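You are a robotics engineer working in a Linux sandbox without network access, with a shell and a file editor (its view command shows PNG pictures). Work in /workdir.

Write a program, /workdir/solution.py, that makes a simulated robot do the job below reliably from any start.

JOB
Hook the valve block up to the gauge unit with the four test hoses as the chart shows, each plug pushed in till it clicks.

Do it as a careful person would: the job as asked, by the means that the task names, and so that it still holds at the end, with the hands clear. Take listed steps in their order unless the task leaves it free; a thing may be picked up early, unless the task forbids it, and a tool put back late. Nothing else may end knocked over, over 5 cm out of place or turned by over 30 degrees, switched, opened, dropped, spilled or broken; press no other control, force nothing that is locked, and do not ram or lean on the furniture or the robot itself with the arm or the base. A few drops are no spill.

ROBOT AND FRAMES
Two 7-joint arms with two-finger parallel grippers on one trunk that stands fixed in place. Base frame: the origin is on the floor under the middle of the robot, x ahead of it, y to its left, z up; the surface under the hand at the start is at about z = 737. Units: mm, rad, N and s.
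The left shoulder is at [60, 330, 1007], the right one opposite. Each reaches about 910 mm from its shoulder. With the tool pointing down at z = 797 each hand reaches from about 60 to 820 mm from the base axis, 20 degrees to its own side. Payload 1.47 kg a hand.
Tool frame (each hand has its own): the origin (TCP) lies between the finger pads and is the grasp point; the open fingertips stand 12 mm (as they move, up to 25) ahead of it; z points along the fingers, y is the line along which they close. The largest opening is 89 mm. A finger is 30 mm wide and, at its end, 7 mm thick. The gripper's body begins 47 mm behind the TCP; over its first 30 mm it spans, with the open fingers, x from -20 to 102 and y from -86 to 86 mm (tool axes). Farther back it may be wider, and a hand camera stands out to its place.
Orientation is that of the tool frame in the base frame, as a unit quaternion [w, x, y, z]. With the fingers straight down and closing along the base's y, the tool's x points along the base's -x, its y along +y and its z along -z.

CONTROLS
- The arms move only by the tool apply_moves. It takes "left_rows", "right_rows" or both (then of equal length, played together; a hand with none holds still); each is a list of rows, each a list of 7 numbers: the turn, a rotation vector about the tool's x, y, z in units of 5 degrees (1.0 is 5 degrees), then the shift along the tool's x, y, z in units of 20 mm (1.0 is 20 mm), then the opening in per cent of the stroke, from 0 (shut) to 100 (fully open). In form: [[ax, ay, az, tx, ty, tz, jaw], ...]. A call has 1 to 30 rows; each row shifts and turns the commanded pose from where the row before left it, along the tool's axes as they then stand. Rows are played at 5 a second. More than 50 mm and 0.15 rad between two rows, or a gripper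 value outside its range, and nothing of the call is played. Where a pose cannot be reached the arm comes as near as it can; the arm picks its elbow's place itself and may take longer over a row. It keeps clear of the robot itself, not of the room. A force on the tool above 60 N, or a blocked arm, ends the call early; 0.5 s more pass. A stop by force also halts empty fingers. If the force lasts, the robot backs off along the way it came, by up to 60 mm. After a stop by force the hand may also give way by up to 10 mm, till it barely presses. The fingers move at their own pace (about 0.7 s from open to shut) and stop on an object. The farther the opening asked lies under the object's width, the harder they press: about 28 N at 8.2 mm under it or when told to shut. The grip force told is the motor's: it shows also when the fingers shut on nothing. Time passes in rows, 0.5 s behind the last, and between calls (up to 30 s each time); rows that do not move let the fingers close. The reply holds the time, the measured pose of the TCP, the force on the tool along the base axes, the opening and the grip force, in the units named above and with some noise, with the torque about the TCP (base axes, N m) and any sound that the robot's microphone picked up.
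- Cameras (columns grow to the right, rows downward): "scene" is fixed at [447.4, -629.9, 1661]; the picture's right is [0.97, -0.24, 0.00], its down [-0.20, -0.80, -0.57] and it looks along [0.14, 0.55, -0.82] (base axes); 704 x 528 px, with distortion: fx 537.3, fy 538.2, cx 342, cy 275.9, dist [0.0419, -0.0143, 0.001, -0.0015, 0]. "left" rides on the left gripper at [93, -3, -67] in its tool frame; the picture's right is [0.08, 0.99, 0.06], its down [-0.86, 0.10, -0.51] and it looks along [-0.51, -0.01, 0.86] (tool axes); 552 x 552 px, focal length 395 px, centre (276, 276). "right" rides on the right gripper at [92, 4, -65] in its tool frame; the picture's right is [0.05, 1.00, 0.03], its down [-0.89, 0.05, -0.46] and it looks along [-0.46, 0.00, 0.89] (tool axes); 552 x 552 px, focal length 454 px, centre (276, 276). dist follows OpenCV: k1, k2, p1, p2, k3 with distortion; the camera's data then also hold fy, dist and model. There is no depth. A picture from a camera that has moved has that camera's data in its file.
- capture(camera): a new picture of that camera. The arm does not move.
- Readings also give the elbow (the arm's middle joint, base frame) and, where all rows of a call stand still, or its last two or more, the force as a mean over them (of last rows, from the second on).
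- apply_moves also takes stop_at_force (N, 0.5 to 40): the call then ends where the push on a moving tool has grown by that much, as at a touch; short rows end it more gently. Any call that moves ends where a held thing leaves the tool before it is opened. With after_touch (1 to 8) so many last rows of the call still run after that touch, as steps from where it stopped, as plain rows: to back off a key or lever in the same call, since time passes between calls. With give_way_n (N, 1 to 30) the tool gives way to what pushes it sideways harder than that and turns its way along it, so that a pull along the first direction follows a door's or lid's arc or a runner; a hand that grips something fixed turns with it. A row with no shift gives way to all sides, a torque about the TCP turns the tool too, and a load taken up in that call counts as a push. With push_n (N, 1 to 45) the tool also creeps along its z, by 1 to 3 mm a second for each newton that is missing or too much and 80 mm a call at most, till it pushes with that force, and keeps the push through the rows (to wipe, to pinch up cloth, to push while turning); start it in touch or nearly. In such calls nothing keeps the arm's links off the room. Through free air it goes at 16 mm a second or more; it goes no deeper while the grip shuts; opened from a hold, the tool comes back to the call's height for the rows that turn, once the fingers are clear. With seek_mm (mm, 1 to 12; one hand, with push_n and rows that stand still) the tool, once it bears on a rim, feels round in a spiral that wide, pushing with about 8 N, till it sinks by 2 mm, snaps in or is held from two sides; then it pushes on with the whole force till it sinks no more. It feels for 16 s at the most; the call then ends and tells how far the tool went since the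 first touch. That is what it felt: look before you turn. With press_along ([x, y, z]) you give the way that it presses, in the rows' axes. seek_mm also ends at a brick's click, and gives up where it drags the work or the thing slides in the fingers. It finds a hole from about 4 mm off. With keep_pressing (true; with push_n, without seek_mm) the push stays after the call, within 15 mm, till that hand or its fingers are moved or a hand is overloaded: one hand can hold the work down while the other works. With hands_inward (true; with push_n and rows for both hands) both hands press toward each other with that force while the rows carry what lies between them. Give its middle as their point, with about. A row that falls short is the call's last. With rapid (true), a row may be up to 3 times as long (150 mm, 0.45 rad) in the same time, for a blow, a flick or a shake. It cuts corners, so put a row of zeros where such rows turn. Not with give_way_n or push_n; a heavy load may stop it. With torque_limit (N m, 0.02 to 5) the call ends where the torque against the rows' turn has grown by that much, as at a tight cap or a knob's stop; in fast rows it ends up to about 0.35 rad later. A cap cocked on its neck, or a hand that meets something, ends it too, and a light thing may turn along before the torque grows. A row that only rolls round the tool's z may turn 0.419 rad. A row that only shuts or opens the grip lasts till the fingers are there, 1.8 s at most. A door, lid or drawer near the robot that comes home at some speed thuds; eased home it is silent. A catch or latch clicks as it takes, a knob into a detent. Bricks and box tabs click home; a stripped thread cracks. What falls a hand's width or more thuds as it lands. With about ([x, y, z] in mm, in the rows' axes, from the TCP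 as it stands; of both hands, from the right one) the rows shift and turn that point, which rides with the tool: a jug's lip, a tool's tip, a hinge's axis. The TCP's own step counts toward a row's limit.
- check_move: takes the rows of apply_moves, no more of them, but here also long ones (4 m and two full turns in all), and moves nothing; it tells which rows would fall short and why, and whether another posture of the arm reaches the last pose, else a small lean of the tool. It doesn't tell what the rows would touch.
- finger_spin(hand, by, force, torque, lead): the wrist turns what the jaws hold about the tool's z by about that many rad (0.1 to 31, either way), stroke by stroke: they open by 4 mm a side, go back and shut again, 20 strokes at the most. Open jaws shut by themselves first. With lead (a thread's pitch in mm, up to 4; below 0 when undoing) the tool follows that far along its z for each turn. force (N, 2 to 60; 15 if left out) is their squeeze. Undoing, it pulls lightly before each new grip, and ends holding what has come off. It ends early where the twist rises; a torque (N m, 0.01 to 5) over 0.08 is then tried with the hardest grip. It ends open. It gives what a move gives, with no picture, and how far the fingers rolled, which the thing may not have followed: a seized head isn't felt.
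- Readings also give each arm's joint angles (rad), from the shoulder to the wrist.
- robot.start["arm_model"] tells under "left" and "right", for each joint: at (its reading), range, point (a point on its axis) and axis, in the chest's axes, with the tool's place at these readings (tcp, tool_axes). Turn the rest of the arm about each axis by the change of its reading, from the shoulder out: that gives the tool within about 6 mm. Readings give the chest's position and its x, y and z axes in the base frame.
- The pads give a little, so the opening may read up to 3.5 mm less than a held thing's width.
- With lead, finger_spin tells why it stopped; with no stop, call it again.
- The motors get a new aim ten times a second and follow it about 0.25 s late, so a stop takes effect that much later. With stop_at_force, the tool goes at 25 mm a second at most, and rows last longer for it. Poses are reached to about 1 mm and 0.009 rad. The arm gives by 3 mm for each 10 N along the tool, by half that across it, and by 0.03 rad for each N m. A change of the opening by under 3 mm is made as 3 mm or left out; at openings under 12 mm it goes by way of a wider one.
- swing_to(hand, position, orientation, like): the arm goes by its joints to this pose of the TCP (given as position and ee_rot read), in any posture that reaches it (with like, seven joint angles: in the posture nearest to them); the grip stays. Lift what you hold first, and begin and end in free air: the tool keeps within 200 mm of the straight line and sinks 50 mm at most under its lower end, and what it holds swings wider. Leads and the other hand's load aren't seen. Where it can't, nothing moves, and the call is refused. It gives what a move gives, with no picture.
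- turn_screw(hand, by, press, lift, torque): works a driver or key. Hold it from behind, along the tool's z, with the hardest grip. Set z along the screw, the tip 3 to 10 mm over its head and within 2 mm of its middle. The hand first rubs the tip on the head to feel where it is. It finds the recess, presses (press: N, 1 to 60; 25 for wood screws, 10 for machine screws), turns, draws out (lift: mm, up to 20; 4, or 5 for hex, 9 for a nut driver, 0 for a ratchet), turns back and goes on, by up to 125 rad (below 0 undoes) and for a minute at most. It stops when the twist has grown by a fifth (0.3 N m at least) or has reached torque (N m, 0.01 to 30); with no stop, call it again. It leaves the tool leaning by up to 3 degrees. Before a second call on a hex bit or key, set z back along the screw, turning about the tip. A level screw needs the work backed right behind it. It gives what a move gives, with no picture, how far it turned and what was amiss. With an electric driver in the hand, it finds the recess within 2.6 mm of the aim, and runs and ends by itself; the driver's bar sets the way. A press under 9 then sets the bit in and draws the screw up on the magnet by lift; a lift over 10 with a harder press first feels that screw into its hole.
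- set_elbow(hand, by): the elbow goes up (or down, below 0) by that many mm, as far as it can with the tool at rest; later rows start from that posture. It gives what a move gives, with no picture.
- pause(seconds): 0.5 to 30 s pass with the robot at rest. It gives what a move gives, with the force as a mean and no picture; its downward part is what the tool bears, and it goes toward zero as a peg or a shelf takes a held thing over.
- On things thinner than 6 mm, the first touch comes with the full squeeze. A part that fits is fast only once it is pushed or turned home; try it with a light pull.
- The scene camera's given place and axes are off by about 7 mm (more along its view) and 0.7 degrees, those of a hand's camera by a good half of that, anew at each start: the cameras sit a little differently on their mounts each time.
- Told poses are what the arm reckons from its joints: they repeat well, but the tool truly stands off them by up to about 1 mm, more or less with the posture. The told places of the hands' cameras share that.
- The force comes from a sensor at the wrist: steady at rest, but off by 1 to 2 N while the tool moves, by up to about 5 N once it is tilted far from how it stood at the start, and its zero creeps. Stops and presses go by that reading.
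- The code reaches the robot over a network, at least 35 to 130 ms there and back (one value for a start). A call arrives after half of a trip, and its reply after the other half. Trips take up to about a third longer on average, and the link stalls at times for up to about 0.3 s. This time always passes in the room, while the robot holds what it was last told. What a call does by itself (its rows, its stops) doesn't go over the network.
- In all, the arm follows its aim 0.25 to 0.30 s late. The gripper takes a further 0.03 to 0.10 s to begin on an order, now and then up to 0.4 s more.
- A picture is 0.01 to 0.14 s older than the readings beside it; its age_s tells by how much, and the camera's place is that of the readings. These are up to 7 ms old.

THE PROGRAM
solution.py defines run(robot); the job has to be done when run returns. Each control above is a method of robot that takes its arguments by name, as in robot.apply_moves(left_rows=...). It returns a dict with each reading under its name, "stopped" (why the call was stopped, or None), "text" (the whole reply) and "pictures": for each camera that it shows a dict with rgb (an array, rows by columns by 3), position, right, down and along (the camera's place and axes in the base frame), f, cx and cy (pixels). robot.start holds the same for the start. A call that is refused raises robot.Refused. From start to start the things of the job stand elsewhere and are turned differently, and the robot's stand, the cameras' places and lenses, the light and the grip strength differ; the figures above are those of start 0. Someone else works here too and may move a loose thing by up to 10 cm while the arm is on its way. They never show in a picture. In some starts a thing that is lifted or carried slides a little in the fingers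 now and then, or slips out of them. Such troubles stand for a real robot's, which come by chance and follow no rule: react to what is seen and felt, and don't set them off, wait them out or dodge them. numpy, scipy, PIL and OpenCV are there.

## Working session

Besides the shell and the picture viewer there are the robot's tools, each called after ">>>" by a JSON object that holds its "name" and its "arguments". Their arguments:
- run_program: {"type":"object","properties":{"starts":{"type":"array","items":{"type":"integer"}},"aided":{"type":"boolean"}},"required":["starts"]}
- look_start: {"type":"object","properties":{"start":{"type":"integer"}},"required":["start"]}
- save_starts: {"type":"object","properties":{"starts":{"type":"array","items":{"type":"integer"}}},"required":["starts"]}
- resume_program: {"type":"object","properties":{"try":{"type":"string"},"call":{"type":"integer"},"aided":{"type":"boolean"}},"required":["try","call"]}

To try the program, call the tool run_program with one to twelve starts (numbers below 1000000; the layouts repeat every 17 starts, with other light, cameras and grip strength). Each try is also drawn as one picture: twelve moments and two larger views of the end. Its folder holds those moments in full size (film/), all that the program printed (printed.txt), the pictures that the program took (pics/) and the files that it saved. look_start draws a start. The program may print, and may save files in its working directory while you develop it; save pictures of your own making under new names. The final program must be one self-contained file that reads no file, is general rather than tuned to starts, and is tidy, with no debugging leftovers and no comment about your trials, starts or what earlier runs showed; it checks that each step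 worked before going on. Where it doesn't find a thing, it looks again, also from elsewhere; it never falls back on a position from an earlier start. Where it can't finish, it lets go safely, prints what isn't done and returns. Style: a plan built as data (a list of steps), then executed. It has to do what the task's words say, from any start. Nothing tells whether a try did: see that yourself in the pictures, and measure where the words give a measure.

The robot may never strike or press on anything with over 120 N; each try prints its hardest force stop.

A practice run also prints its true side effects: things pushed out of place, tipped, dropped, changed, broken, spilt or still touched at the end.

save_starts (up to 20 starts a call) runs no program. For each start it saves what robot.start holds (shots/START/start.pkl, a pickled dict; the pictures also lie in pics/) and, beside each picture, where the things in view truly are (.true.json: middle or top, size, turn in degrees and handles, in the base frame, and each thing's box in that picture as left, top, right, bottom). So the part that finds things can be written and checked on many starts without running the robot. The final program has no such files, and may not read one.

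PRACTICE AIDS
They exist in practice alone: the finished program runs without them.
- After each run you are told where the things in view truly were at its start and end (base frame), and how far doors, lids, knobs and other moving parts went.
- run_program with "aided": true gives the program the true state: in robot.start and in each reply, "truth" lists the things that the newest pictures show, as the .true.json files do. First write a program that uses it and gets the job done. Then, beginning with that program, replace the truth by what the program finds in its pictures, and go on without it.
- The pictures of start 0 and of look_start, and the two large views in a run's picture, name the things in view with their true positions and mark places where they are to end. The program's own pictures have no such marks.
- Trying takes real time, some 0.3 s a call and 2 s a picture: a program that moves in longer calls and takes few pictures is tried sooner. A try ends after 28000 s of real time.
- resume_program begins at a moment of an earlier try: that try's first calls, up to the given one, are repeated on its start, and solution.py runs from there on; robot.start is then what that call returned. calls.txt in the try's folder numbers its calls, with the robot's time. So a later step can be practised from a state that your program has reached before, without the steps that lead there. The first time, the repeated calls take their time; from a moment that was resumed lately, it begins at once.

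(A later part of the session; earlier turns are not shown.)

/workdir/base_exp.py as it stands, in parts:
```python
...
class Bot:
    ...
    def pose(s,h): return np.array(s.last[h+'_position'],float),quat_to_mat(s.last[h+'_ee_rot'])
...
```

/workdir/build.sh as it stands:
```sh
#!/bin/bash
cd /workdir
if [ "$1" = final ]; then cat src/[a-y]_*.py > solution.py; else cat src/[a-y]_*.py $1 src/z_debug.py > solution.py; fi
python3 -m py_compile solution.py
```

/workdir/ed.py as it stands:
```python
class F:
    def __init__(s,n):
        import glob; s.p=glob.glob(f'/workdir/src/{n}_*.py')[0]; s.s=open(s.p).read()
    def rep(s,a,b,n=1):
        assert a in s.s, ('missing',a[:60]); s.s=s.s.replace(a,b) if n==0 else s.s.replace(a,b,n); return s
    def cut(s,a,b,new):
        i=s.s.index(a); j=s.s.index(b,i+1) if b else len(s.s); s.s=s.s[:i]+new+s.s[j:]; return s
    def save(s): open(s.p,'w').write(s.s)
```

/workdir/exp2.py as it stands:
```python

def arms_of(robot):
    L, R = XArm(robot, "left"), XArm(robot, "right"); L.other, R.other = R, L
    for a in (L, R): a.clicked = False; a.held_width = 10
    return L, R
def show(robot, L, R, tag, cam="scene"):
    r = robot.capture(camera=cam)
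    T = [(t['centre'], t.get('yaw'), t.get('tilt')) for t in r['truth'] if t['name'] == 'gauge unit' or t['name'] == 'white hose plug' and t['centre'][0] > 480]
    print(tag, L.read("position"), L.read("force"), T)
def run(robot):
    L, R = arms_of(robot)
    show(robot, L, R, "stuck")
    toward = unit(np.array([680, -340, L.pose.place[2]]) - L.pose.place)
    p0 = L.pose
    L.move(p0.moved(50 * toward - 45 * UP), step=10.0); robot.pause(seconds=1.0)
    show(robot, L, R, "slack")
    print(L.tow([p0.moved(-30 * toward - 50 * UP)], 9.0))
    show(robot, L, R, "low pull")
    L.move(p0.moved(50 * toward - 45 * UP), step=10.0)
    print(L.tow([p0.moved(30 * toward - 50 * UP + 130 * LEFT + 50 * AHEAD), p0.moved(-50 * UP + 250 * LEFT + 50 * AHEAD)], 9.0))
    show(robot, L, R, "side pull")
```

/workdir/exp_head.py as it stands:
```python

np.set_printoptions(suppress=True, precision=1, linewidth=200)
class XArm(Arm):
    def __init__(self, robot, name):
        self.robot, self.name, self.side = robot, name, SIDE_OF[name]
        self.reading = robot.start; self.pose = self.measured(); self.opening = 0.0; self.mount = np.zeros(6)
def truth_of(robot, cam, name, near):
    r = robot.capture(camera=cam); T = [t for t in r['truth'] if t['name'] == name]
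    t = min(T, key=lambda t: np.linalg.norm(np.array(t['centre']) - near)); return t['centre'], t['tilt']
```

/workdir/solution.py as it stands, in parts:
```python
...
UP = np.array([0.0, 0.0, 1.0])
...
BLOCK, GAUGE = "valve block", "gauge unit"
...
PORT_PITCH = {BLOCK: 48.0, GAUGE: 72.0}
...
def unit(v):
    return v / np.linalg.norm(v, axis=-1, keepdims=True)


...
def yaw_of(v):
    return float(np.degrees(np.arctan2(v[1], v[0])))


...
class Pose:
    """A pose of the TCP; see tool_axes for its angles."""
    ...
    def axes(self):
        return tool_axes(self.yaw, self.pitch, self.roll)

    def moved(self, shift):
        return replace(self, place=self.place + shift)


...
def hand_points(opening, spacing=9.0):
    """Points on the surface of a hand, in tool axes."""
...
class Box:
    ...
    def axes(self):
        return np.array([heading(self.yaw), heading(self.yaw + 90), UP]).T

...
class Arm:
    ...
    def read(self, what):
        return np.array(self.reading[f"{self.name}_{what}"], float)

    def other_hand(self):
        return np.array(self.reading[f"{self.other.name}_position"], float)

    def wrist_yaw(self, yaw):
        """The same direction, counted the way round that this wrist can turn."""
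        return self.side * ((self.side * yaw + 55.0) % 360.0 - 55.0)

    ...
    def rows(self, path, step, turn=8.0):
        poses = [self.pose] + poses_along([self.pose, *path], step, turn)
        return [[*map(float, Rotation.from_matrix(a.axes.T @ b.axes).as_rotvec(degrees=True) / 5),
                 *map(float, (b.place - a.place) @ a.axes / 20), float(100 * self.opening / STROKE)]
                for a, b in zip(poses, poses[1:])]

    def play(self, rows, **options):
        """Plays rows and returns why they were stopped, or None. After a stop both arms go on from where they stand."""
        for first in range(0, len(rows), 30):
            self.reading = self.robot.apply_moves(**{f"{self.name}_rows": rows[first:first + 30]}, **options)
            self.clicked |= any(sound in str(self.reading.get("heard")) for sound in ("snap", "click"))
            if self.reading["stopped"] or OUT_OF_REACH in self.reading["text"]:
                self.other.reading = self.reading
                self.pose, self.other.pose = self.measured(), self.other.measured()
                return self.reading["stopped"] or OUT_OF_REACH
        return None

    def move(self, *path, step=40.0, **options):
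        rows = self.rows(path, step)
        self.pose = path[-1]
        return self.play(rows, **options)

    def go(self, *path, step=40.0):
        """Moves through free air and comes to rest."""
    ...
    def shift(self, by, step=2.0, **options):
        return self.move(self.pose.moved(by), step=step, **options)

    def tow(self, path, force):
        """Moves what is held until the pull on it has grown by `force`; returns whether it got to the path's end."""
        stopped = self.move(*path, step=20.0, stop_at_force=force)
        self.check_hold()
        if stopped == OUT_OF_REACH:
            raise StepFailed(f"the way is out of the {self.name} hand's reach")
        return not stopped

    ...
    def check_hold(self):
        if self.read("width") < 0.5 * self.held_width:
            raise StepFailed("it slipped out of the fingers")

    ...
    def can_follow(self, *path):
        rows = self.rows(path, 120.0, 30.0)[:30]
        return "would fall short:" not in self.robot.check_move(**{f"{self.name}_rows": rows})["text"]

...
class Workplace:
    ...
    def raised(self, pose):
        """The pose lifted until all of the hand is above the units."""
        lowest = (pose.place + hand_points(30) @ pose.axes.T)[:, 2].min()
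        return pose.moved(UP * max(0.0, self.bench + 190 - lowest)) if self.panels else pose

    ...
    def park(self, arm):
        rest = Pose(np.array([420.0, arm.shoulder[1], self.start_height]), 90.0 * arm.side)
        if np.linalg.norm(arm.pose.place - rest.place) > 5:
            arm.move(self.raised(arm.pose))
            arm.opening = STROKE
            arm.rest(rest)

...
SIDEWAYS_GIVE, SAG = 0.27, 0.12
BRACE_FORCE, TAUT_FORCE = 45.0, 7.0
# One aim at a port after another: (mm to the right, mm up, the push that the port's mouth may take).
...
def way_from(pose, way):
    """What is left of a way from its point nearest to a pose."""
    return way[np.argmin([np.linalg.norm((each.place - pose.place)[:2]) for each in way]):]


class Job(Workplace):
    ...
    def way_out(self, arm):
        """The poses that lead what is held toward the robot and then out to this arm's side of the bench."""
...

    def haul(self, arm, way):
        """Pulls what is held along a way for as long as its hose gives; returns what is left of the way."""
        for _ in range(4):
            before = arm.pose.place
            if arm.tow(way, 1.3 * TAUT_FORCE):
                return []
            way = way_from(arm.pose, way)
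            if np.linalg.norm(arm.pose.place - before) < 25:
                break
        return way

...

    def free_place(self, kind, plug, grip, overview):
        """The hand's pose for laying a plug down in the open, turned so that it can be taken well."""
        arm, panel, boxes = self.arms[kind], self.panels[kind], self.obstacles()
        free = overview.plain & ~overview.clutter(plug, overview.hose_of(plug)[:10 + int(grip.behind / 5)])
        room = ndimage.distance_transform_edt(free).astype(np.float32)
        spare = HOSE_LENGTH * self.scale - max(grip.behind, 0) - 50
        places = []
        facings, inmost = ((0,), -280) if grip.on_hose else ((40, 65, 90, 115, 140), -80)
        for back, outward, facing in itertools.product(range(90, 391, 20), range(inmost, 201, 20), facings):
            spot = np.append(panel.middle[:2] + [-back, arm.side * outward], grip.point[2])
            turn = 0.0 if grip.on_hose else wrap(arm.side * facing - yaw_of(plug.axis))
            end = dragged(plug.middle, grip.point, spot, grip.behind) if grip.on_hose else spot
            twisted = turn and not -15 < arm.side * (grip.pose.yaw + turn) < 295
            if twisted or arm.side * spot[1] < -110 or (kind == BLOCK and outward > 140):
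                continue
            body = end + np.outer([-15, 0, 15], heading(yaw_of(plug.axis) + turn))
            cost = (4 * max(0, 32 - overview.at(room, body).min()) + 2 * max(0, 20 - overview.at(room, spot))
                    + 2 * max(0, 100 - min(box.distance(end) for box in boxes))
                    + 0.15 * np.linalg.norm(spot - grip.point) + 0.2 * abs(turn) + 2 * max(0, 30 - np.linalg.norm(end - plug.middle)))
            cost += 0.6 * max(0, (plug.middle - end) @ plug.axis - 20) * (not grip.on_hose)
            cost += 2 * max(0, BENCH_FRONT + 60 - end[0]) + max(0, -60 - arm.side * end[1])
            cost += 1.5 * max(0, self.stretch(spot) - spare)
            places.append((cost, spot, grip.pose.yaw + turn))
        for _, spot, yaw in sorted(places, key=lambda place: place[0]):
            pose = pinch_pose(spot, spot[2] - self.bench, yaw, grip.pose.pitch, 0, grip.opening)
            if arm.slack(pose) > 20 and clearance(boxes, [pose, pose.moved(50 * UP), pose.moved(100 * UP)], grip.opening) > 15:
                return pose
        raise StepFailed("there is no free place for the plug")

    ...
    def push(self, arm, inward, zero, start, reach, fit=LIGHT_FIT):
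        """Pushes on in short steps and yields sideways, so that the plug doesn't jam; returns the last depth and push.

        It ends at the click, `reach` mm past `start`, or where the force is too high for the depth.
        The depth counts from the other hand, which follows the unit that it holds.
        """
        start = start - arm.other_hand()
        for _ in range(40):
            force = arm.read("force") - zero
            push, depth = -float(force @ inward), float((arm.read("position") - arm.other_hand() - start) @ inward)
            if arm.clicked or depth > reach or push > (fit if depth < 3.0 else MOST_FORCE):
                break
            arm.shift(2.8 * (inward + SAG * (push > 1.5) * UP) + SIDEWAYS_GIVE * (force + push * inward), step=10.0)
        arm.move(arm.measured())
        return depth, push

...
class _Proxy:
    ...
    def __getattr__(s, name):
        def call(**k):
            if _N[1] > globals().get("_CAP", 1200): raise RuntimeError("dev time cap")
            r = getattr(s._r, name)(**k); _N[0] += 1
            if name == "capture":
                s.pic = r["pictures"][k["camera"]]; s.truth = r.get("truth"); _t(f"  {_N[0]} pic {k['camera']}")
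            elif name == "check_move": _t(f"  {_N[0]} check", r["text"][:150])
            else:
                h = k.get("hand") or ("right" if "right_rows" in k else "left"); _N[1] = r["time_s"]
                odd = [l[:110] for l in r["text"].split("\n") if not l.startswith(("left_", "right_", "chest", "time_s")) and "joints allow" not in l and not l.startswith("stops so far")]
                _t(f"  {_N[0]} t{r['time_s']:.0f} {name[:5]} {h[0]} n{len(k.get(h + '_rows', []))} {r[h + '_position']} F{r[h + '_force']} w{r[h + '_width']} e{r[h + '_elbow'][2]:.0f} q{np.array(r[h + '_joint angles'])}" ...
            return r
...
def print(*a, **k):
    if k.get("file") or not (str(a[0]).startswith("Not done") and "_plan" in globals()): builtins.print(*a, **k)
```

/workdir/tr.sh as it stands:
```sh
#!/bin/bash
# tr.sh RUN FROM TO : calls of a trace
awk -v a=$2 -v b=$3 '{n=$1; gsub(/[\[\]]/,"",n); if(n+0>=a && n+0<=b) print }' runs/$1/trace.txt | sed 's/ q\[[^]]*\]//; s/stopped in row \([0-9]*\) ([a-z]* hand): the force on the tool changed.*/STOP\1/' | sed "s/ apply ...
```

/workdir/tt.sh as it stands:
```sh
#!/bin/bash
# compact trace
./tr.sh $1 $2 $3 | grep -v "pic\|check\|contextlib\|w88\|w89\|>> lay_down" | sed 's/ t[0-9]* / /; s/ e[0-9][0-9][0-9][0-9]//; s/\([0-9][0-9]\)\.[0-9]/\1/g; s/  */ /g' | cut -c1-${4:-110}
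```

>>> {"name": "run_program", "arguments": {"starts": [14,31,65,99,48,82], "aided": true}}

```text
start 14: the program ran to its end; ended at 352 s after 195 calls; force stops 0; side effects: none; picture: runs/031_start14/film.png
truly, at the start (base frame, mm): red gauge hose middle [584.0, -3.0, 736.0]; red hose plug middle [661.0, 251.0, 740.0], turned 60.0 degrees; red hose plug middle [595.0, -228.0, 740.0], turned -50.0 degrees; green gauge hose middle [500.0, -51.0, 735.0]; green hose plug middle [521.0, 195.0, 740.0], turned 113.0 degrees; green hose plug middle [484.0, -307.0, 740.0], turned 66.0 degrees; white gauge hose middle [688.0, -122.0, 735.0]; white hose plug middle [644.0, 153.0, 740.0], turned 100.0 degrees; white hose plug middle [724.0, -397.0, 743.0], turned 148.0 degrees; blue gauge hose middle [556.0, -90.0, 735.0]; blue hose plug middle [558.0, 179.0, 740.0], turned 92.0 degrees; blue hose plug middle [509.0, -359.0, 740.0], turned 80.0 degrees; bag sealer time dial middle [616.0, -589.0, 925.0], turned to 60.0 degrees (shut 0.0, open 120.0)
truly, at the end (base frame, mm): red gauge hose middle [584.0, -6.0, 736.0]; red hose plug middle [661.0, 251.0, 740.0], turned 60.0 degrees; red hose plug middle [561.0, -263.0, 740.0], turned -61.0 degrees; green gauge hose middle [500.0, -51.0, 735.0]; green hose plug middle [521.0, 195.0, 740.0], turned 113.0 degrees; green hose plug middle [484.0, -307.0, 740.0], turned 67.0 degrees; white gauge hose middle [583.0, -16.0, 755.0]; white hose plug middle [703.0, 68.0, 777.0], turned 68.0 degrees; white hose plug middle [696.0, -64.0, 778.0], turned 42.0 degrees; blue gauge hose middle [556.0, -89.0, 735.0]; blue hose plug middle [558.0, 179.0, 740.0], turned 95.0 degrees; blue hose plug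 middle [509.0, -359.0, 740.0], turned 82.0 degrees; bag sealer time dial middle [616.0, -589.0, 925.0], turned to 60.0 degrees (shut 0.0, open 120.0); gauge unit middle [743.0, -186.0, 809.0], turned -96.0 degrees
truly, parts that move: bag sealer time dial turns from 0 (shut) to 120 (open) degrees: 60 at the start, 60 to 60 on the way, 60 at the end; bag sealer arm turns from -24 (shut) to 0 (open) degrees: -24 at the start, -24 to -24 on the way, -24 at the end
real 499s cpu 25s

start 31: the program ran to its end; ended at 601 s after 338 calls; force stops 0; side effects: th white hose is still touched; picture: runs/031_start31/film.png
truly, at the start (base frame, mm): red gauge hose middle [585.0, -4.0, 736.0]; red hose plug middle [661.0, 253.0, 740.0], turned 57.0 degrees; red hose plug middle [595.0, -243.0, 740.0], turned -77.0 degrees; green gauge hose middle [500.0, -51.0, 735.0]; green hose plug middle [520.0, 196.0, 740.0], turned 113.0 degrees; green hose plug middle [484.0, -308.0, 740.0], turned 67.0 degrees; white gauge hose middle [688.0, -122.0, 735.0]; white hose plug middle [644.0, 153.0, 740.0], turned 100.0 degrees; white hose plug middle [724.0, -397.0, 743.0], turned 148.0 degrees; blue gauge hose middle [557.0, -90.0, 735.0]; blue hose plug middle [558.0, 179.0, 740.0], turned 96.0 degrees; blue hose plug middle [509.0, -360.0, 740.0], turned 82.0 degrees
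truly, at the end (base frame, mm): red gauge hose middle [586.0, -5.0, 736.0]; red hose plug middle [661.0, 253.0, 740.0], turned 58.0 degrees; red hose plug middle [581.0, -261.0, 740.0], turned -112.0 degrees; green gauge hose middle [500.0, -51.0, 735.0]; green hose plug middle [520.0, 196.0, 740.0], turned 113.0 degrees; green hose plug middle [484.0, -308.0, 740.0], turned 68.0 degrees; white gauge hose middle [567.0, -196.0, 738.0]; white hose plug middle [365.0, -40.0, 740.0], turned 93.0 degrees; blue gauge hose middle [557.0, -90.0, 735.0]; blue hose plug middle [558.0, 179.0, 740.0], turned 98.0 degrees; blue hose plug middle [509.0, -360.0, 740.0], turned 83.0 degrees; gauge unit middle [765.0, -189.0, 809.0], turned -89.0 degrees; bag sealer time dial middle [616.0, -589.0, 925.0], turned to 60.0 degrees (shut 0.0, open 120.0)
truly, parts that move: bag sealer time dial turns from 0 (shut) to 120 (open) degrees: 60 at the start, 60 to 60 on the way, 60 at the end
draw_out('white', 'gauge unit'): its plug has not come into the open
draw_out('white', 'gauge unit'): the hose holds the plug back
draw_out('white', 'gauge unit'): the hose holds the plug back
connect('white', 'valve block', 2): the hose holds the plug back
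connect('white', 'valve block', 2): the hose holds the plug back
connect('white', 'valve block', 2): the hose holds the plug back
DEV CAP
real 933s cpu 40s

start 65: the program ran to its end; ended at 602 s after 339 calls; force stops 0; side effects: none; picture: runs/031_start65/film.png
truly, at the start (base frame, mm): red gauge hose middle [586.0, -5.0, 736.0]; red hose plug middle [661.0, 255.0, 740.0], turned 58.0 degrees; red hose plug middle [583.0, -262.0, 740.0], turned -125.0 degrees; green gauge hose middle [495.0, -49.0, 735.0]; green hose plug middle [513.0, 209.0, 740.0], turned 108.0 degrees; green hose plug middle [488.0, -318.0, 740.0], turned 82.0 degrees; white gauge hose middle [688.0, -122.0, 735.0]; white hose plug middle [644.0, 153.0, 740.0], turned 100.0 degrees; white hose plug middle [724.0, -398.0, 743.0], turned 149.0 degrees; blue gauge hose middle [556.0, -90.0, 735.0]; blue hose plug middle [558.0, 180.0, 740.0], turned 98.0 degrees; blue hose plug middle [509.0, -362.0, 740.0], turned 83.0 degrees
truly, at the end (base frame, mm): red gauge hose middle [586.0, -5.0, 736.0]; red hose plug middle [661.0, 255.0, 740.0], turned 58.0 degrees; red hose plug middle [582.0, -263.0, 740.0], turned 161.0 degrees; green gauge hose middle [495.0, -49.0, 735.0]; green hose plug middle [513.0, 210.0, 740.0], turned 109.0 degrees; green hose plug middle [488.0, -318.0, 740.0], turned 82.0 degrees; white gauge hose middle [554.0, -197.0, 738.0]; white hose plug middle [335.0, -116.0, 741.0], turned -43.0 degrees; blue gauge hose middle [557.0, -90.0, 735.0]; blue hose plug middle [558.0, 180.0, 740.0], turned 99.0 degrees; blue hose plug middle [509.0, -362.0, 740.0], turned 84.0 degrees; gauge unit middle [757.0, -185.0, 809.0], turned -93.0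 degrees; bag sealer time dial middle [616.0, -589.0, 925.0], turned to 60.0 degrees (shut 0.0, open 120.0)
truly, parts that move: bag sealer time dial turns from 0 (shut) to 120 (open) degrees: 60 at the start, 60 to 60 on the way, 60 at the end
draw_out('white', 'gauge unit'): the hose holds the plug back
draw_out('white', 'gauge unit'): the hose holds the plug back
draw_out('white', 'gauge unit'): the hose holds the plug back
connect('white', 'valve block', 2): the hose holds the plug back
connect('white', 'valve block', 2): the hose holds the plug back
connect('white', 'valve block', 2): the hose holds the plug back
DEV CAP
real 843s cpu 37s

start 99: the program ran to its end; ended at 454 s after 257 calls; force stops 0; side effects: none; picture: runs/031_start99/film.png
truly, at the start (base frame, mm): red gauge hose middle [584.0, -3.0, 736.0]; red hose plug middle [661.0, 253.0, 740.0], turned 58.0 degrees; red hose plug middle [596.0, -230.0, 740.0], turned -61.0 degrees; green gauge hose middle [500.0, -50.0, 735.0]; green hose plug middle [518.0, 198.0, 740.0], turned 112.0 degrees; green hose plug middle [484.0, -307.0, 740.0], turned 66.0 degrees; white gauge hose middle [688.0, -122.0, 735.0]; white hose plug middle [644.0, 153.0, 740.0], turned 100.0 degrees; white hose plug middle [724.0, -397.0, 743.0], turned 148.0 degrees; blue gauge hose middle [557.0, -89.0, 735.0]; blue hose plug middle [558.0, 179.0, 740.0], turned 95.0 degrees; blue hose plug middle [509.0, -360.0, 740.0], turned 81.0 degrees
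truly, at the end (base frame, mm): red gauge hose middle [583.0, -3.0, 736.0]; red hose plug middle [661.0, 253.0, 740.0], turned 58.0 degrees; red hose plug middle [580.0, -240.0, 740.0], turned -36.0 degrees; green gauge hose middle [500.0, -50.0, 735.0]; green hose plug middle [518.0, 198.0, 740.0], turned 112.0 degrees; green hose plug middle [484.0, -307.0, 740.0], turned 68.0 degrees; white gauge hose middle [569.0, -25.0, 749.0]; white hose plug middle [703.0, 68.0, 777.0], turned 68.0 degrees; white hose plug middle [704.0, -68.0, 777.0], turned -102.0 degrees; blue gauge hose middle [557.0, -90.0, 735.0]; blue hose plug middle [558.0, 180.0, 740.0], turned 97.0 degrees; blue hose plug middle [509.0, -360.0, 740.0], turned 83.0 degrees; bag sealer time dial middle [616.0, -589.0, 925.0], turned to 60.0 degrees (shut 0.0, open 120.0)
truly, parts that move: bag sealer time dial turns from 0 (shut) to 120 (open) degrees: 60 at the start, 60 to 60 on the way, 60 at the end; bag sealer arm turns from -24 (shut) to 0 (open) degrees: -24 at the start, -24 to -24 on the way, -24 at the end
connect('white', 'gauge unit', 0): there is no free place for the plug
real 680s cpu 31s

start 48: the program ran to its end; ended at 361 s after 206 calls; force stops 0; side effects: none; picture: runs/031_start48/film.png
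truly, at the start (base frame, mm): red gauge hose middle [585.0, -3.0, 736.0]; red hose plug middle [661.0, 253.0, 740.0], turned 57.0 degrees; red hose plug middle [595.0, -243.0, 740.0], turned -75.0 degrees; green gauge hose middle [499.0, -49.0, 735.0]; green hose plug middle [517.0, 201.0, 740.0], turned 111.0 degrees; green hose plug middle [484.0, -308.0, 740.0], turned 68.0 degrees; white gauge hose middle [688.0, -122.0, 735.0]; white hose plug middle [644.0, 153.0, 740.0], turned 100.0 degrees; white hose plug middle [724.0, -397.0, 743.0], turned 148.0 degrees; blue gauge hose middle [557.0, -90.0, 735.0]; blue hose plug middle [558.0, 179.0, 740.0], turned 96.0 degrees; blue hose plug middle [509.0, -361.0, 740.0], turned 83.0 degrees
truly, at the end (base frame, mm): red gauge hose middle [585.0, -5.0, 736.0]; red hose plug middle [661.0, 253.0, 740.0], turned 58.0 degrees; red hose plug middle [569.0, -263.0, 740.0], turned -80.0 degrees; green gauge hose middle [499.0, -49.0, 735.0]; green hose plug middle [517.0, 201.0, 740.0], turned 112.0 degrees; green hose plug middle [484.0, -308.0, 740.0], turned 69.0 degrees; white gauge hose middle [564.0, 1.0, 750.0]; white hose plug middle [702.0, 68.0, 777.0], turned -37.0 degrees; white hose plug middle [696.0, -64.0, 777.0], turned 81.0 degrees; blue gauge hose middle [557.0, -90.0, 735.0]; blue hose plug middle [558.0, 179.0, 740.0], turned 98.0 degrees; blue hose plug middle [509.0, -361.0, 740.0], turned 83.0 degrees; bag sealer time dial middle [616.0, -589.0, 925.0], turned to 60.0 degrees (shut 0.0, open 120.0)
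truly, parts that move: bag sealer time dial turns from 0 (shut) to 120 (open) degrees: 60 at the start, 60 to 60 on the way, 60 at the end
real 542s cpu 26s

start 82: the program ran to its end; ended at 503 s after 263 calls; force stops 0; side effects: none; picture: runs/031_start82/film.png
truly, at the start (base frame, mm): red gauge hose middle [586.0, -4.0, 736.0]; red hose plug middle [661.0, 253.0, 740.0], turned 57.0 degrees; red hose plug middle [593.0, -248.0, 740.0], turned -82.0 degrees; green gauge hose middle [499.0, -50.0, 735.0]; green hose plug middle [518.0, 199.0, 740.0], turned 112.0 degrees; green hose plug middle [484.0, -308.0, 740.0], turned 68.0 degrees; white gauge hose middle [688.0, -122.0, 735.0]; white hose plug middle [644.0, 153.0, 740.0], turned 100.0 degrees; white hose plug middle [724.0, -398.0, 743.0], turned 149.0 degrees; blue gauge hose middle [557.0, -90.0, 735.0]; blue hose plug middle [558.0, 180.0, 740.0], turned 96.0 degrees; blue hose plug middle [509.0, -361.0, 740.0], turned 83.0 degrees; gauge unit middle [744.0, -186.0, 810.0], turned -96.0 degrees
truly, at the end (base frame, mm): red gauge hose middle [584.0, -5.0, 736.0]; red hose plug middle [661.0, 253.0, 740.0], turned 58.0 degrees; red hose plug middle [569.0, -262.0, 740.0], turned -58.0 degrees; green gauge hose middle [499.0, -50.0, 735.0]; green hose plug middle [518.0, 199.0, 740.0], turned 112.0 degrees; green hose plug middle [484.0, -308.0, 740.0], turned 69.0 degrees; white gauge hose middle [564.0, -17.0, 751.0]; white hose plug middle [702.0, 68.0, 778.0], turned 113.0 degrees; white hose plug middle [708.0, -73.0, 778.0], turned 76.0 degrees; blue gauge hose middle [557.0, -90.0, 735.0]; blue hose plug middle [558.0, 180.0, 740.0], turned 98.0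 degrees; blue hose plug middle [509.0, -361.0, 740.0], turned 83.0 degrees; gauge unit middle [768.0, -189.0, 809.0], turned -90.0 degrees
truly, parts that move: bag sealer arm turns from -24 (shut) to 0 (open) degrees: -24 at the start, -24 to -24 on the way, -24 at the end
draw_out('white', 'gauge unit'): its plug has not come into the open
real 800s cpu 45s
```

```bash
cd /workdir && for s in 31 65; do echo == $s; n=$(grep -m1 ">> free_hose" runs/031_start$s/trace.txt | sed 's/\[\([0-9]*\)\].*/\1/'); ./tt.sh 031_start$s $n $((n+33)) 90; done
```

```text
== 31
 72 l n3 [646 140 777] F[-0.1 -0.5 -0.6] w17
[72] == take Plug(white [ 1.2 -0. 16] ax[-100. -0. 0.] s0.00)
[72] >> free_hose (# left)
 74 l n30 [432 9.8 801] F[3.7 -2.9 -1.1] w17 STOP18
[74] >> at_gauge_edge (# right)
 76 r n22 [635 -251 861] F[0.4 0.3 0.0] w0.0
 77 r n10 [658 -253 875] F[0.1 0.2 0.0] w0.0
 78 l n3 [469 -13 776] F[0.1 -0.1 -0.2] w17
 79 l n30 [424 6.9 779] F[2.7 -1.8 -0.4] w17 STOP5
 80 l n29 [411 -4.1 782] F[3.5 -2.4 -0.5] w17 STOP3
 81 r n9 [674 -257 884] F[-9.6 -0.7 -3.3] w0.0
 82 l n3 [446 -26 777] F[0.0 0.3 -0.6] w17
 83 l n30 [369 -26 809] F[3.2 -2.6 -1.0] w17 STOP8
 84 l n24 [362 -33 810] F[4.9 -3.7 -1.1] w17 STOP3
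 85 r n5 [679 -257 887] F[-11 -1.6 -3.0] w0.0
 86 l n3 [400 -49 777] F[0.7 0.1 -0.4] w17
 87 l n26 [359 -33 780] F[3.7 -2.7 -0.9] w17 STOP4
 88 l n24 [353 -39 781] F[4.8 -3.3 -0.8] w17 STOP3
 89 r n5 [685 -258 892] F[-11 -1.0 -2.3] w0.0
 90 l n3 [399 -48 776] F[-0.2 -0.6 -0.3] w17
 91 l n26 [358 -32 780] F[3.9 -2.7 -0.8] w17 STOP4
 92 l n24 [351 -40 782] F[4.6 -3.4 -1.0] w17 STOP3
 93 r n3 [690 -258 899] F[-14 -1.9 3.9] w0.0
 94 l n3 [388 -56 776] F[0.2 -0.4 -0.2] w17
 95 l n25 [352 -42 779] F[2.8 -1.7 -0.6] w17 STOP4
 96 l n23 [351 -41 781] F[4.1 -3.0 -0.5] w17 STOP2
 97 r n30 [642 -251 868] F[0.3 0.4 0.0] w0.0
 98 r n4 [634 -250 863] F[0.2 1.2 0.0] w0.0
 99 r n2 [595 -247 864] F[0.2 0.1 0.0] w0.0
 100 r n3 [595 -247 951] F[0.2 0.2 -0.1] w0.0
[101] == free_place Pose([424. 11 758] [90. 0. 0.])
 102 l n8 [356 -43 829] F[4.6 -2.9 -1.2] w17 STOP4
[102] >> free_hose (# left)
 104 l n22 [351 -50 829] F[4.9 -3.0 -1.1] w17 STOP2
[104] >> at_gauge_edge (# right)
== 65
 71 l n3 [646 140 777] F[0.3 -0.7 -0.4] w17
[71] == take Plug(white [ 0.7 0. 18. ] ax[-100. -0. 0.] s0.00)
[71] >> free_hose (# left)
 73 l n30 [433 11 801] F[3.3 -3.0 -1.0] w17 STOP18
[73] >> at_gauge_edge (# right)
 75 r n22 [635 -251 861] F[0.0 -0.1 -0.4] w0.0
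 76 r n9 [658 -254 875] F[0.1 -0.5 -0.1] w0.0
 77 l n3 [471 -13 775] F[0.0 -0.2 -0.5] w17
 78 l n30 [423 5.2 778] F[2.9 -2.2 -0.6] w17 STOP5
 79 l n30 [386 -18 807] F[3.6 -2.7 -1.1] w17 STOP6
 80 l n30 [384 -20 808] F[4.7 -3.4 -1.3] w17 STOP2
 81 r n9 [674 -256 884] F[-9.3 -1.8 -3.6] w0.0
 82 l n3 [423 -38 775] F[-0.1 -0.4 -0.4] w17
 83 l n30 [365 -29 778] F[3.1 -2.5 -0.8] w17 STOP5
 84 l n30 [360 -36 787] F[4.4 -3.3 -1.0] w17 STOP3
 85 r n5 [681 -257 888] F[-10 -2.6 -3.8] w0.0
 86 l n3 [399 -48 775] F[0.0 0.0 -0.5] w17
 87 l n30 [360 -33 779] F[2.7 -2.3 -0.7] w17 STOP4
 88 l n30 [355 -39 780] F[3.3 -2.7 -0.7] w17 STOP3
 89 r n5 [687 -257 896] F[-9.5 -1.5 2.1] w0.0
 90 l n3 [399 -48 776] F[-0.3 -0.1 -0.4] w17
 91 l n30 [357 -34 779] F[2.5 -2.1 -0.8] w17 STOP4
 92 l n30 [352 -40 780] F[4.0 -2.9 -0.8] w17 STOP3
 93 r n4 [690 -257 899] F[-14 -1.0 2.9] w0.0
 94 l n3 [387 -55 775] F[-0.1 -0.1 -0.3] w17
 95 l n30 [352 -42 779] F[2.0 -1.7 -0.6] w17 STOP4
 96 l n30 [351 -41 780] F[4.0 -3.1 -0.8] w17 STOP2
 97 r n30 [641 -251 867] F[0.3 -0.2 -0.5] w0.0
 98 r n4 [635 -250 863] F[0.2 0.1 -0.6] w0.0
 99 r n2 [595 -246 863] F[0.2 -0.2 -0.6] w0.0
 100 r n3 [595 -245 949] F[0.3 0.0 -0.7] w0.0
[101] == free_place Pose([344 12 757] [90. 0. 0.])
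 102 l n6 [355 -43 829] F[4.8 -3.5 -1.5] w17 STOP4
[102] >> free_hose (# left)
 104 l n30 [350 -51 829] F[4.4 -3.3 -1.4] w17 STOP2
[104] >> at_gauge_edge (# right)
```

```bash
cd /workdir && for s in 14 99 48 82; do echo == $s; n=$(grep -m1 ">> free_hose" runs/031_start$s/trace.txt | sed 's/\[\([0-9]*\)\].*/\1/'); ./tt.sh 031_start$s $((n+2)) $((n+28)) 70 | awk '/r n30/{exit} {print}'; done
```

```text
== 14
 75 l n30 [436 13 801] F[2.9 -2.1 -0.9] w17 STOP18
[75] >> at_gauge_edge (# right)
 77 r n22 [635 -247 863] F[-0.1 -0.6 -0.5] w0.0
 78 r n9 [658 -250 876] F[0.2 -0.2 -0.8] w0.0
 79 l n3 [471 -13 776] F[0.1 0.5 -0.3] w17
 80 l n30 [422 3.7 780] F[1.8 -1.7 -0.2] w17 STOP5
 81 l n29 [411 -5.0 784] F[4.0 -2.7 -0.6] w17 STOP3
 82 r n9 [674 -252 885] F[-12 -0.2 -2.7] w0.0
 83 l n3 [446 -25 776] F[-0.2 0.5 -0.4] w17
 84 l n30 [279 118 818] F[-0.3 0.3 0.0] w17
 85 r n26 [634 -247 863] F[0.1 -0.2 -0.7] w0.0
 86 r n2 [595 -244 863] F[0.1 -0.3 -1.1] w0.0
 87 r n3 [594 -243 948] F[-0.1 0.0 -0.8] w0.0
[88] == free_place Pose([443 33 757] [90. 0. 0.])
 89 l n11 [440 34 801] F[-0.4 0.8 -0.2] w17
 90 l n2 [440 34 801] F[-0.2 0.6 -0.5] w17
 91 l n2 [444 34 802] F[-0.3 0.3 0.2] w17
 92 l n2 [443 34 776] F[-0.2 0.4 -0.3] w17
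 93 l n8 [443 33 759] F[0.1 0.9 0.2] w17 STOP7
 94 l n3 [443 33 759] F[-0.3 0.6 -0.2] w29
 95 l n5 [443 34 839] F[-0.2 0.4 -0.1] w29
[95] >> find_gauge (#)
 96 l n3 [443 33 947] F[-0.2 0.0 -0.3] w29
== 99
 75 l n30 [411 -4.6 803] F[3.9 -2.1 -0.6] w14 STOP20
[75] >> at_gauge_edge (# right)
 77 r n22 [635 -251 860] F[-0.8 -1.4 -0.8] w0.0
 78 r n9 [658 -253 874] F[-1.6 -0.3 -1.2] w0.0
 79 l n3 [448 -26 774] F[0.1 0.4 -0.3] w14
 80 l n30 [383 -18 782] F[2.3 -1.4 -0.8] w14 STOP6
 81 l n26 [262 -90 817] F[3.2 -0.9 -0.6] w15 STOP13
 82 l n15 [264 -63 818] F[2.7 -1.1 -1.0] w15 STOP4
 83 l n13 [266 -44 818] F[2.2 -1.2 -0.5] w15 STOP3
 84 r n11 [680 -257 887] F[-4.6 -1.6 0.7] w0.0
 85 l n4 [306 -61 776] F[0.0 -0.1 -0.4] w15
 86 l n16 [280 115 816] F[0.8 -0.2 -0.4] w14
 87 r n26 [636 -251 861] F[-0.6 -1.2 -0.9] w0.0
 88 r n3 [596 -247 860] F[-0.4 -1.5 -1.1] w0.0
 89 r n3 [596 -247 947] F[-0.6 -1.2 -0.8] w0.0
[90] == free_place Pose([444 29. 758] [90. 9. 0.])
 91 l n11 [443 27 802] F[0.2 0.0 0.0] w14
 92 l n2 [443 27 802] F[0.1 0.1 -0.1] w14
 93 l n2 [443 28 775] F[0.2 0.2 -0.2] w14
 94 l n8 [443 28 760] F[0.1 0.4 -0.2] w14 STOP7
 95 l n3 [443 28 760] F[-0.2 0.0 -0.3] w29
 96 l n5 [443 27 839] F[0.6 0.0 0.0] w29
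[96] >> find_gauge (#)
 97 l n3 [443 27 949] F[0.2 0.4 -0.1] w29
== 48
 75 l n30 [436 14 800] F[3.7 -2.7 -1.4] w17 STOP18
[75] >> at_gauge_edge (# right)
 77 r n22 [635 -252 862] F[0.5 -0.3 0.0] w0.0
 78 r n9 [658 -255 876] F[0.0 0.0 -0.4] w0.0
 79 l n3 [468 -14 775] F[0.0 -0.1 -0.3] w17
 80 l n30 [426 8.6 780] F[1.9 -2.1 -0.6] w17 STOP5
 81 l n29 [413 -3.2 780] F[3.2 -2.6 -0.9] w17 STOP3
 82 r n9 [674 -256 885] F[-12 -1.0 -2.1] w0.0
 83 l n3 [447 -25 775] F[-0.5 -0.1 -0.7] w17
 84 l n30 [279 117 818] F[-0.2 -0.8 -0.4] w17
 85 r n26 [634 -251 862] F[-0.2 -0.3 -0.1] w0.0
 86 r n3 [594 -247 862] F[-0.4 -0.7 0.1] w0.0
 87 r n3 [594 -247 947] F[0.5 -0.1 0.2] w0.0
[88] == free_place Pose([443 33 757. ] [90. 0. 0.])
 89 l n11 [443 35 801] F[-0.2 0.2 -0.4] w17
 90 l n2 [442 35 801] F[-0.3 0.2 -0.5] w17
 91 l n2 [442 35 774] F[-0.5 -0.1 -0.1] w17
 92 l n8 [442 35 757] F[0.1 -0.1 0.6] w17 STOP8
 93 l n3 [442 35 757] F[0.0 -0.3 0.1] w30
 94 l n5 [442 36 837] F[-0.1 -0.3 -0.1] w30
[94] >> find_gauge (#)
 95 l n3 [442 36 946] F[-0.4 -0.1 0.0] w30
== 82
 75 l n30 [433 13 801] F[2.0 -1.8 -0.8] w17 STOP18
[75] >> at_gauge_edge (# right)
 77 r n22 [636 -252 860] F[-0.1 0.2 -0.3] w0.0
 78 r n9 [658 -255 875] F[-0.5 0.1 -0.5] w0.0
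 79 l n3 [471 -15 776] F[0.1 -0.2 -0.2] w17
 80 l n30 [401 -9.1 797] F[2.4 -2.0 -0.8] w17 STOP7
 81 l n26 [382 -20 806] F[3.0 -2.3 -0.9] w17 STOP3
 82 r n9 [675 -258 885] F[-9.3 -1.5 -2.3] w0.0
 83 l n3 [423 -37 775] F[-0.2 -0.1 -0.2] w17
 84 l n28 [320 -54 812] F[3.4 -2.3 -1.1] w17 STOP10
 85 l n20 [312 -62 813] F[2.7 -1.3 -0.6] w17 STOP3
 86 r n5 [682 -258 890] F[-8.9 -0.8 -0.5] w0.0
 87 l n3 [353 -74 776] F[0.0 -0.1 -0.2] w17
 88 l n23 [320 -66 777] F[2.1 -1.4 -0.5] w17 STOP3
 89 l n21 [319 -64 778] F[4.0 -2.1 -0.6] w17 STOP1
 90 r n3 [687 -258 894] F[-10 -0.9 0.3] w0.0
 91 l n2 [351 -74 773] F[-0.2 0.0 -0.1] w17
 92 l n23 [319 -65 777] F[2.7 -1.4 -0.5] w17 STOP3
 93 l n21 [317 -65 780] F[3.4 -2.3 -0.4] w17 STOP2
 94 r n4 [693 -259 899] F[-11 -1.0 3.3] w0.0
 95 l n2 [350 -74 775] F[-0.2 0.1 -0.2] w17
 96 l n23 [322 -65 777] F[2.7 -1.7 -0.5] w17 STOP3
 97 l n21 [321 -65 777] F[2.5 -1.8 -0.4] w17 STOP1
```

```bash
cd /workdir && cat > exp3.py <<'EOF'
def show(robot, L, R, tag):
    r = robot.pause(seconds=0.5)
    T = {}
    for cam in ("scene", "right"):
        for t in robot.capture(camera=cam)['truth']:
            if t['name'] == 'gauge unit' or t['name'] == 'white hose plug' and t['centre'][0] > 520:
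                T[t['name'][0]] = (*map(int, t['centre']), int(t.get('yaw')), t.get('tilt'))
        if 'g' in T: break
    print(tag, np.round(r['left_position']), np.round(r['left_force']), np.round(r['right_position']), np.round(r['right_force']), T)
    return np.array(r['left_force']), np.array(r['right_force'])
def run(robot):
    L, R = arms_of(robot)
    show(robot, L, R, "begin")
    d = unit(np.array([-1.0, -0.45, 0]))
    L.shift(-25 * UP, step=10.0)
    for k in range(20):
        L.shift(12 * d, step=6.0)
        fl, fr = show(robot, L, R, f"h{k}")
        if np.linalg.norm(fl) > 15 or np.linalg.norm(fr) > 5: break
    arc = unit(np.array([1, -0.1, 0.4]))
    for k in range(4):
        R.shift(6 * arc, step=3.0)
        show(robot, L, R, f"t{k}")
    toward = unit(np.array([690, -300, L.pose.place[2]]) - L.pose.place)
    p0 = L.pose
    L.move(p0.moved(60 * toward), step=10.0)
    show(robot, L, R, "slack")
    print(L.tow([p0.moved(-60 * toward)], 7.0))
    show(robot, L, R, "pull")
EOF
grep -n "def arms_of" -A3 exp2.py | cut -d- -f2- >/dev/null; (cat src/[a-i]_*.py exp_head.py; sed -n '/^def arms_of/,/return L, R/p' exp2.py; cat exp3.py) > solution.py; sed -n 74,79p runs/031_start31/calls.txt | cut -c1-100
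```

```text
74 116.1 s apply_moves
75 116.1 s check_move
76 121.1 s apply_moves
77 123.6 s apply_moves
78 126.3 s apply_moves
79 129.7 s apply_moves
```

>>> {"name": "resume_program", "arguments": {"try": "031_start31", "call": 77, "aided": true}}

```text
start 31: the program ran to its end; ended at 152 s after 36 calls; force stops 0; side effects: th unit is still touched; th white hose a is still touched; picture: runs/032_start31/film.png
truly, at the start (base frame, mm): red gauge hose middle [585.0, -4.0, 736.0]; red hose plug middle [661.0, 253.0, 740.0], turned 57.0 degrees; red hose plug middle [595.0, -243.0, 740.0], turned -77.0 degrees; green gauge hose middle [500.0, -51.0, 735.0]; green hose plug middle [520.0, 196.0, 740.0], turned 113.0 degrees; green hose plug middle [484.0, -308.0, 740.0], turned 67.0 degrees; white gauge hose middle [688.0, -122.0, 735.0]; white hose plug middle [644.0, 153.0, 740.0], turned 100.0 degrees; white hose plug middle [724.0, -397.0, 743.0], turned 148.0 degrees; blue gauge hose middle [557.0, -90.0, 735.0]; blue hose plug middle [558.0, 179.0, 740.0], turned 96.0 degrees; blue hose plug middle [509.0, -360.0, 740.0], turned 82.0 degrees
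truly, at the end (base frame, mm): red gauge hose middle [585.0, -4.0, 736.0]; red hose plug middle [661.0, 253.0, 740.0], turned 58.0 degrees; red hose plug middle [595.0, -243.0, 740.0], turned -69.0 degrees; green gauge hose middle [500.0, -51.0, 735.0]; green hose plug middle [520.0, 196.0, 740.0], turned 113.0 degrees; green hose plug middle [484.0, -308.0, 740.0], turned 67.0 degrees; white gauge hose middle [570.0, -195.0, 742.0]; white hose plug middle [376.0, -3.0, 758.0], turned 91.0 degrees; blue gauge hose middle [557.0, -90.0, 735.0]; blue hose plug middle [558.0, 179.0, 740.0], turned 98.0 degrees; blue hose plug middle [509.0, -360.0, 740.0], turned 83.0 degrees; gauge unit middle [754.0, -188.0, 810.0], turned -93.0 degrees; bag sealer time dial middle [616.0, -589.0, 925.0], turned to 60.0 degrees (shut 0.0, open 120.0)
truly, parts that move: bag sealer time dial turns from 0 (shut) to 120 (open) degrees: 60 at the start, 60 to 60 on the way, 60 at the end
begin [432.  11. 801.] [ 5. -4. -1.] [ 659. -254.  875.] [0. 0. 0.] {'w': (724, -397, 743, 150, 98), 'g': (743, -186, 810, -96, 1)}
h0 [423.   5. 777.] [ 7. -5. -1.] [ 659. -254.  875.] [0. 0. 0.] {'w': (724, -397, 743, 150, 98), 'g': (743, -186, 810, -96, 1)}
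h1 [413.  -0. 777.] [10. -6. -1.] [ 659. -254.  875.] [0. 0. 0.] {'w': (724, -397, 743, 150, 98), 'g': (743, -186, 810, -96, 0)}
h2 [403.  -7. 778.] [11. -7. -1.] [ 659. -254.  875.] [0. 0. 0.] {'w': (724, -397, 743, 150, 98), 'g': (743, -186, 810, -96, 0)}
h3 [393. -12. 778.] [13. -8. -1.] [ 659. -254.  875.] [0. 0. 0.] {'w': (724, -397, 743, 150, 98), 'g': (743, -186, 810, -96, 0)}
h4 [384. -17. 779.] [14. -9. -2.] [ 659. -254.  875.] [0. 0. 0.] {'w': (725, -397, 743, 134, 99), 'g': (743, -186, 810, -96, 0)}
t0 [377. -13. 775.] [ 3. -2. -0.] [ 661. -254.  876.] [-8. -0. -1.] {'w': (725, -397, 743, 112, 99), 'g': (744, -186, 810, -96, 1)}
t1 [376. -13. 775.] [ 3. -2. -0.] [ 661. -254.  876.] [-18.  -2.  -0.] {'w': (725, -397, 743, 112, 99), 'g': (744, -186, 810, -96, 1)}
t2 [376. -13. 775.] [ 0. -0. -0.] [ 670. -257.  879.] [-12.  -1.  -1.] {'w': (741, -397, 743, 53, 99), 'g': (751, -187, 810, -94, 1)}
t3 [377. -14. 776.] [ 2. -2. -1.] [ 675. -257.  881.] [-13.  -1.  -1.] {'w': (743, -398, 743, 40, 99), 'g': (754, -187, 810, -93, 1)}
slack [420. -54. 774.] [ 0.  0. -0.] [ 676. -258.  881.] [-11.  -1.  -2.] {'w': (744, -398, 743, 39, 99), 'g': (755, -188, 810, -93, 1)}
False
pull [378. -15. 776.] [ 3. -2. -1.] [ 675. -257.  881.] [-3.  0. -0.] {'w': (744, -398, 743, 40, 99), 'g': (754, -188, 810, -93, 1)}
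```

```bash
cd /workdir && cat > e16.py <<'EOF'
from ed import F
f = F('i')
f.cut('''    def haul(self, arm, way):''', '''    def free_place(''', '''    def tighten(self, arm, way):
        """Pulls the held hose taut; returns False if it comes along to the way's end instead."""
        for _ in range(8):
            if np.linalg.norm(arm.pull()) < 4 and arm.tow(way_from(arm.pose, way), TAUT_FORCE):
                return False
            missing = HOLDING_FORCE - np.linalg.norm(arm.pull())
            if abs(missing) < 2.5:
                break
            arm.shift(-1.2 * missing * unit(arm.pull()), step=5.0)
            arm.check_hold()
        return True

    def free_hose(self, arm):
        """Draws a caught hose toward the robot. If it sticks, the other hand tilts the gauge unit off it.

        The taut hose keeps the unit's foot from sliding away. The unit leans far enough once it takes much less push.
        A hose that has risen with it drops out when slackened.
        """
        way = self.way_out(arm)
        if not way or arm.tow(way, TAUT_FORCE):
            return
        way, hardest = [pose.moved(-40 * UP) for pose in way], 0.0
        with self.at_gauge_edge(arm.other) as tilts:
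            for tilt in tilts:
                arm.other.move(tilt, step=3.0)
                if not self.tighten(arm, way):
                    return
                push = np.linalg.norm(arm.other.pull())
                hardest = max(hardest, push)
                if push < 0.65 * hardest and hardest > TAUT_FORCE:
                    break
            arm.shift(50 * unit((self.panels[GAUGE].middle - arm.pose.place) * [1, 1, 0]), step=10.0)
            arm.tow(way_from(arm.pose, way), TAUT_FORCE)

    @contextlib.contextmanager
    def at_gauge_edge(self, arm):
        """Brings a hand to the gauge unit's upper edge, between two dials, and gives the poses that lean it back a little.

        They end before the unit could slide far from its place. Afterwards the hand eases it down again.
        """
        panel = self.panels[GAUGE]
        spot = panel.middle + self.scale * (84 * UP - arm.side * PORT_PITCH[GAUGE] * panel.rightward)
        arc = unit(panel.inward + 0.6 * UP)
        touch = Pose(spot, arm.wrist_yaw(yaw_of(arm.shoulder - spot)), -55.0)
        hand = hand_points(0) @ touch.axes.T
        touch = touch.moved(-hand[np.argmax(hand @ panel.inward)])
        way = [self.raised(touch.moved(-60 * panel.inward)), touch.moved(-12 * arc - 25 * panel.inward)]
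        if not arm.can_follow(*way, touch):
            yield []
            return
        arm.opening = 0.0
        arm.go(*way)
        self.gauge_lost = True
        try:
            yield [touch.moved(reach * arc) for reach in range(-12, 55, 6)
                   if (panel.middle + reach * arc - self.first_places[GAUGE]) @ panel.inward < 48]
        finally:
            arm.move(touch.moved(-12 * arc), way[-1], step=2.0)
            arm.shift(-30 * panel.inward, step=15.0)
            self.park(arm)

''')
f.rep("BRACE_FORCE, TAUT_FORCE = 45.0, 7.0", "BRACE_FORCE, TAUT_FORCE, HOLDING_FORCE = 45.0, 7.0, 13.0")
f.save()
f = F('f')
f.rep('''    def other_hand(self):
        return np.array(self.reading[f"{self.other.name}_position"], float)
''', '''    def pull(self):
        """The level part of the force on the tool."""
        return self.read("force") * [1, 1, 0]
''')
f.rep('''            self.reading = self.robot.apply_moves(**{f"{self.name}_rows": rows[first:first + 30]}, **options)
''','''            self.reading = self.robot.apply_moves(**{f"{self.name}_rows": rows[first:first + 30]}, **options)
            self.other.reading = self.reading
''')
f.rep('''                self.other.reading = self.reading
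                self.pose, self.other''','''                self.pose, self.other''')
f.save()
f = F('i')
f.rep('arm.other_hand()', 'arm.other.read("position")', 0)
f.save()
f = F('z')
f.rep('''*([f"L{r['left_position']}{r['left_force']}"] if h == "right" and r["left_force"][2] > 8 else [])''', '''*([f"O{r[o + '_position']}{r[o + '_force']}" for o in ["left" if h == "right" else "right"] if np.linalg.norm(r[o + "_force"]) > 4])''')
f.save()
EOF
python3 e16.py && cat > x_draw.py <<'EOF'
_plan = plan_clearing
def plan_clearing(job): return [replace(s, tries=1) for s in _plan(job) if s.action == "draw_out" and s.arguments[0] == "white"]
ROUNDS = 0; _CAP = 400
EOF
grep -n "other.read\|other_hand" src/*.py; ./build.sh x_draw.py && python3 -c "import ast;ast.parse(open('solution.py').read())"
```

```text
src/f_arm.py:49:            self.other.reading = self.reading
src/i_job.py:375:        start = start - arm.other.read("position")
src/i_job.py:378:            push, depth = -float(force @ inward), float((arm.read("position") - arm.other.read("position") - start) @ inward)
```

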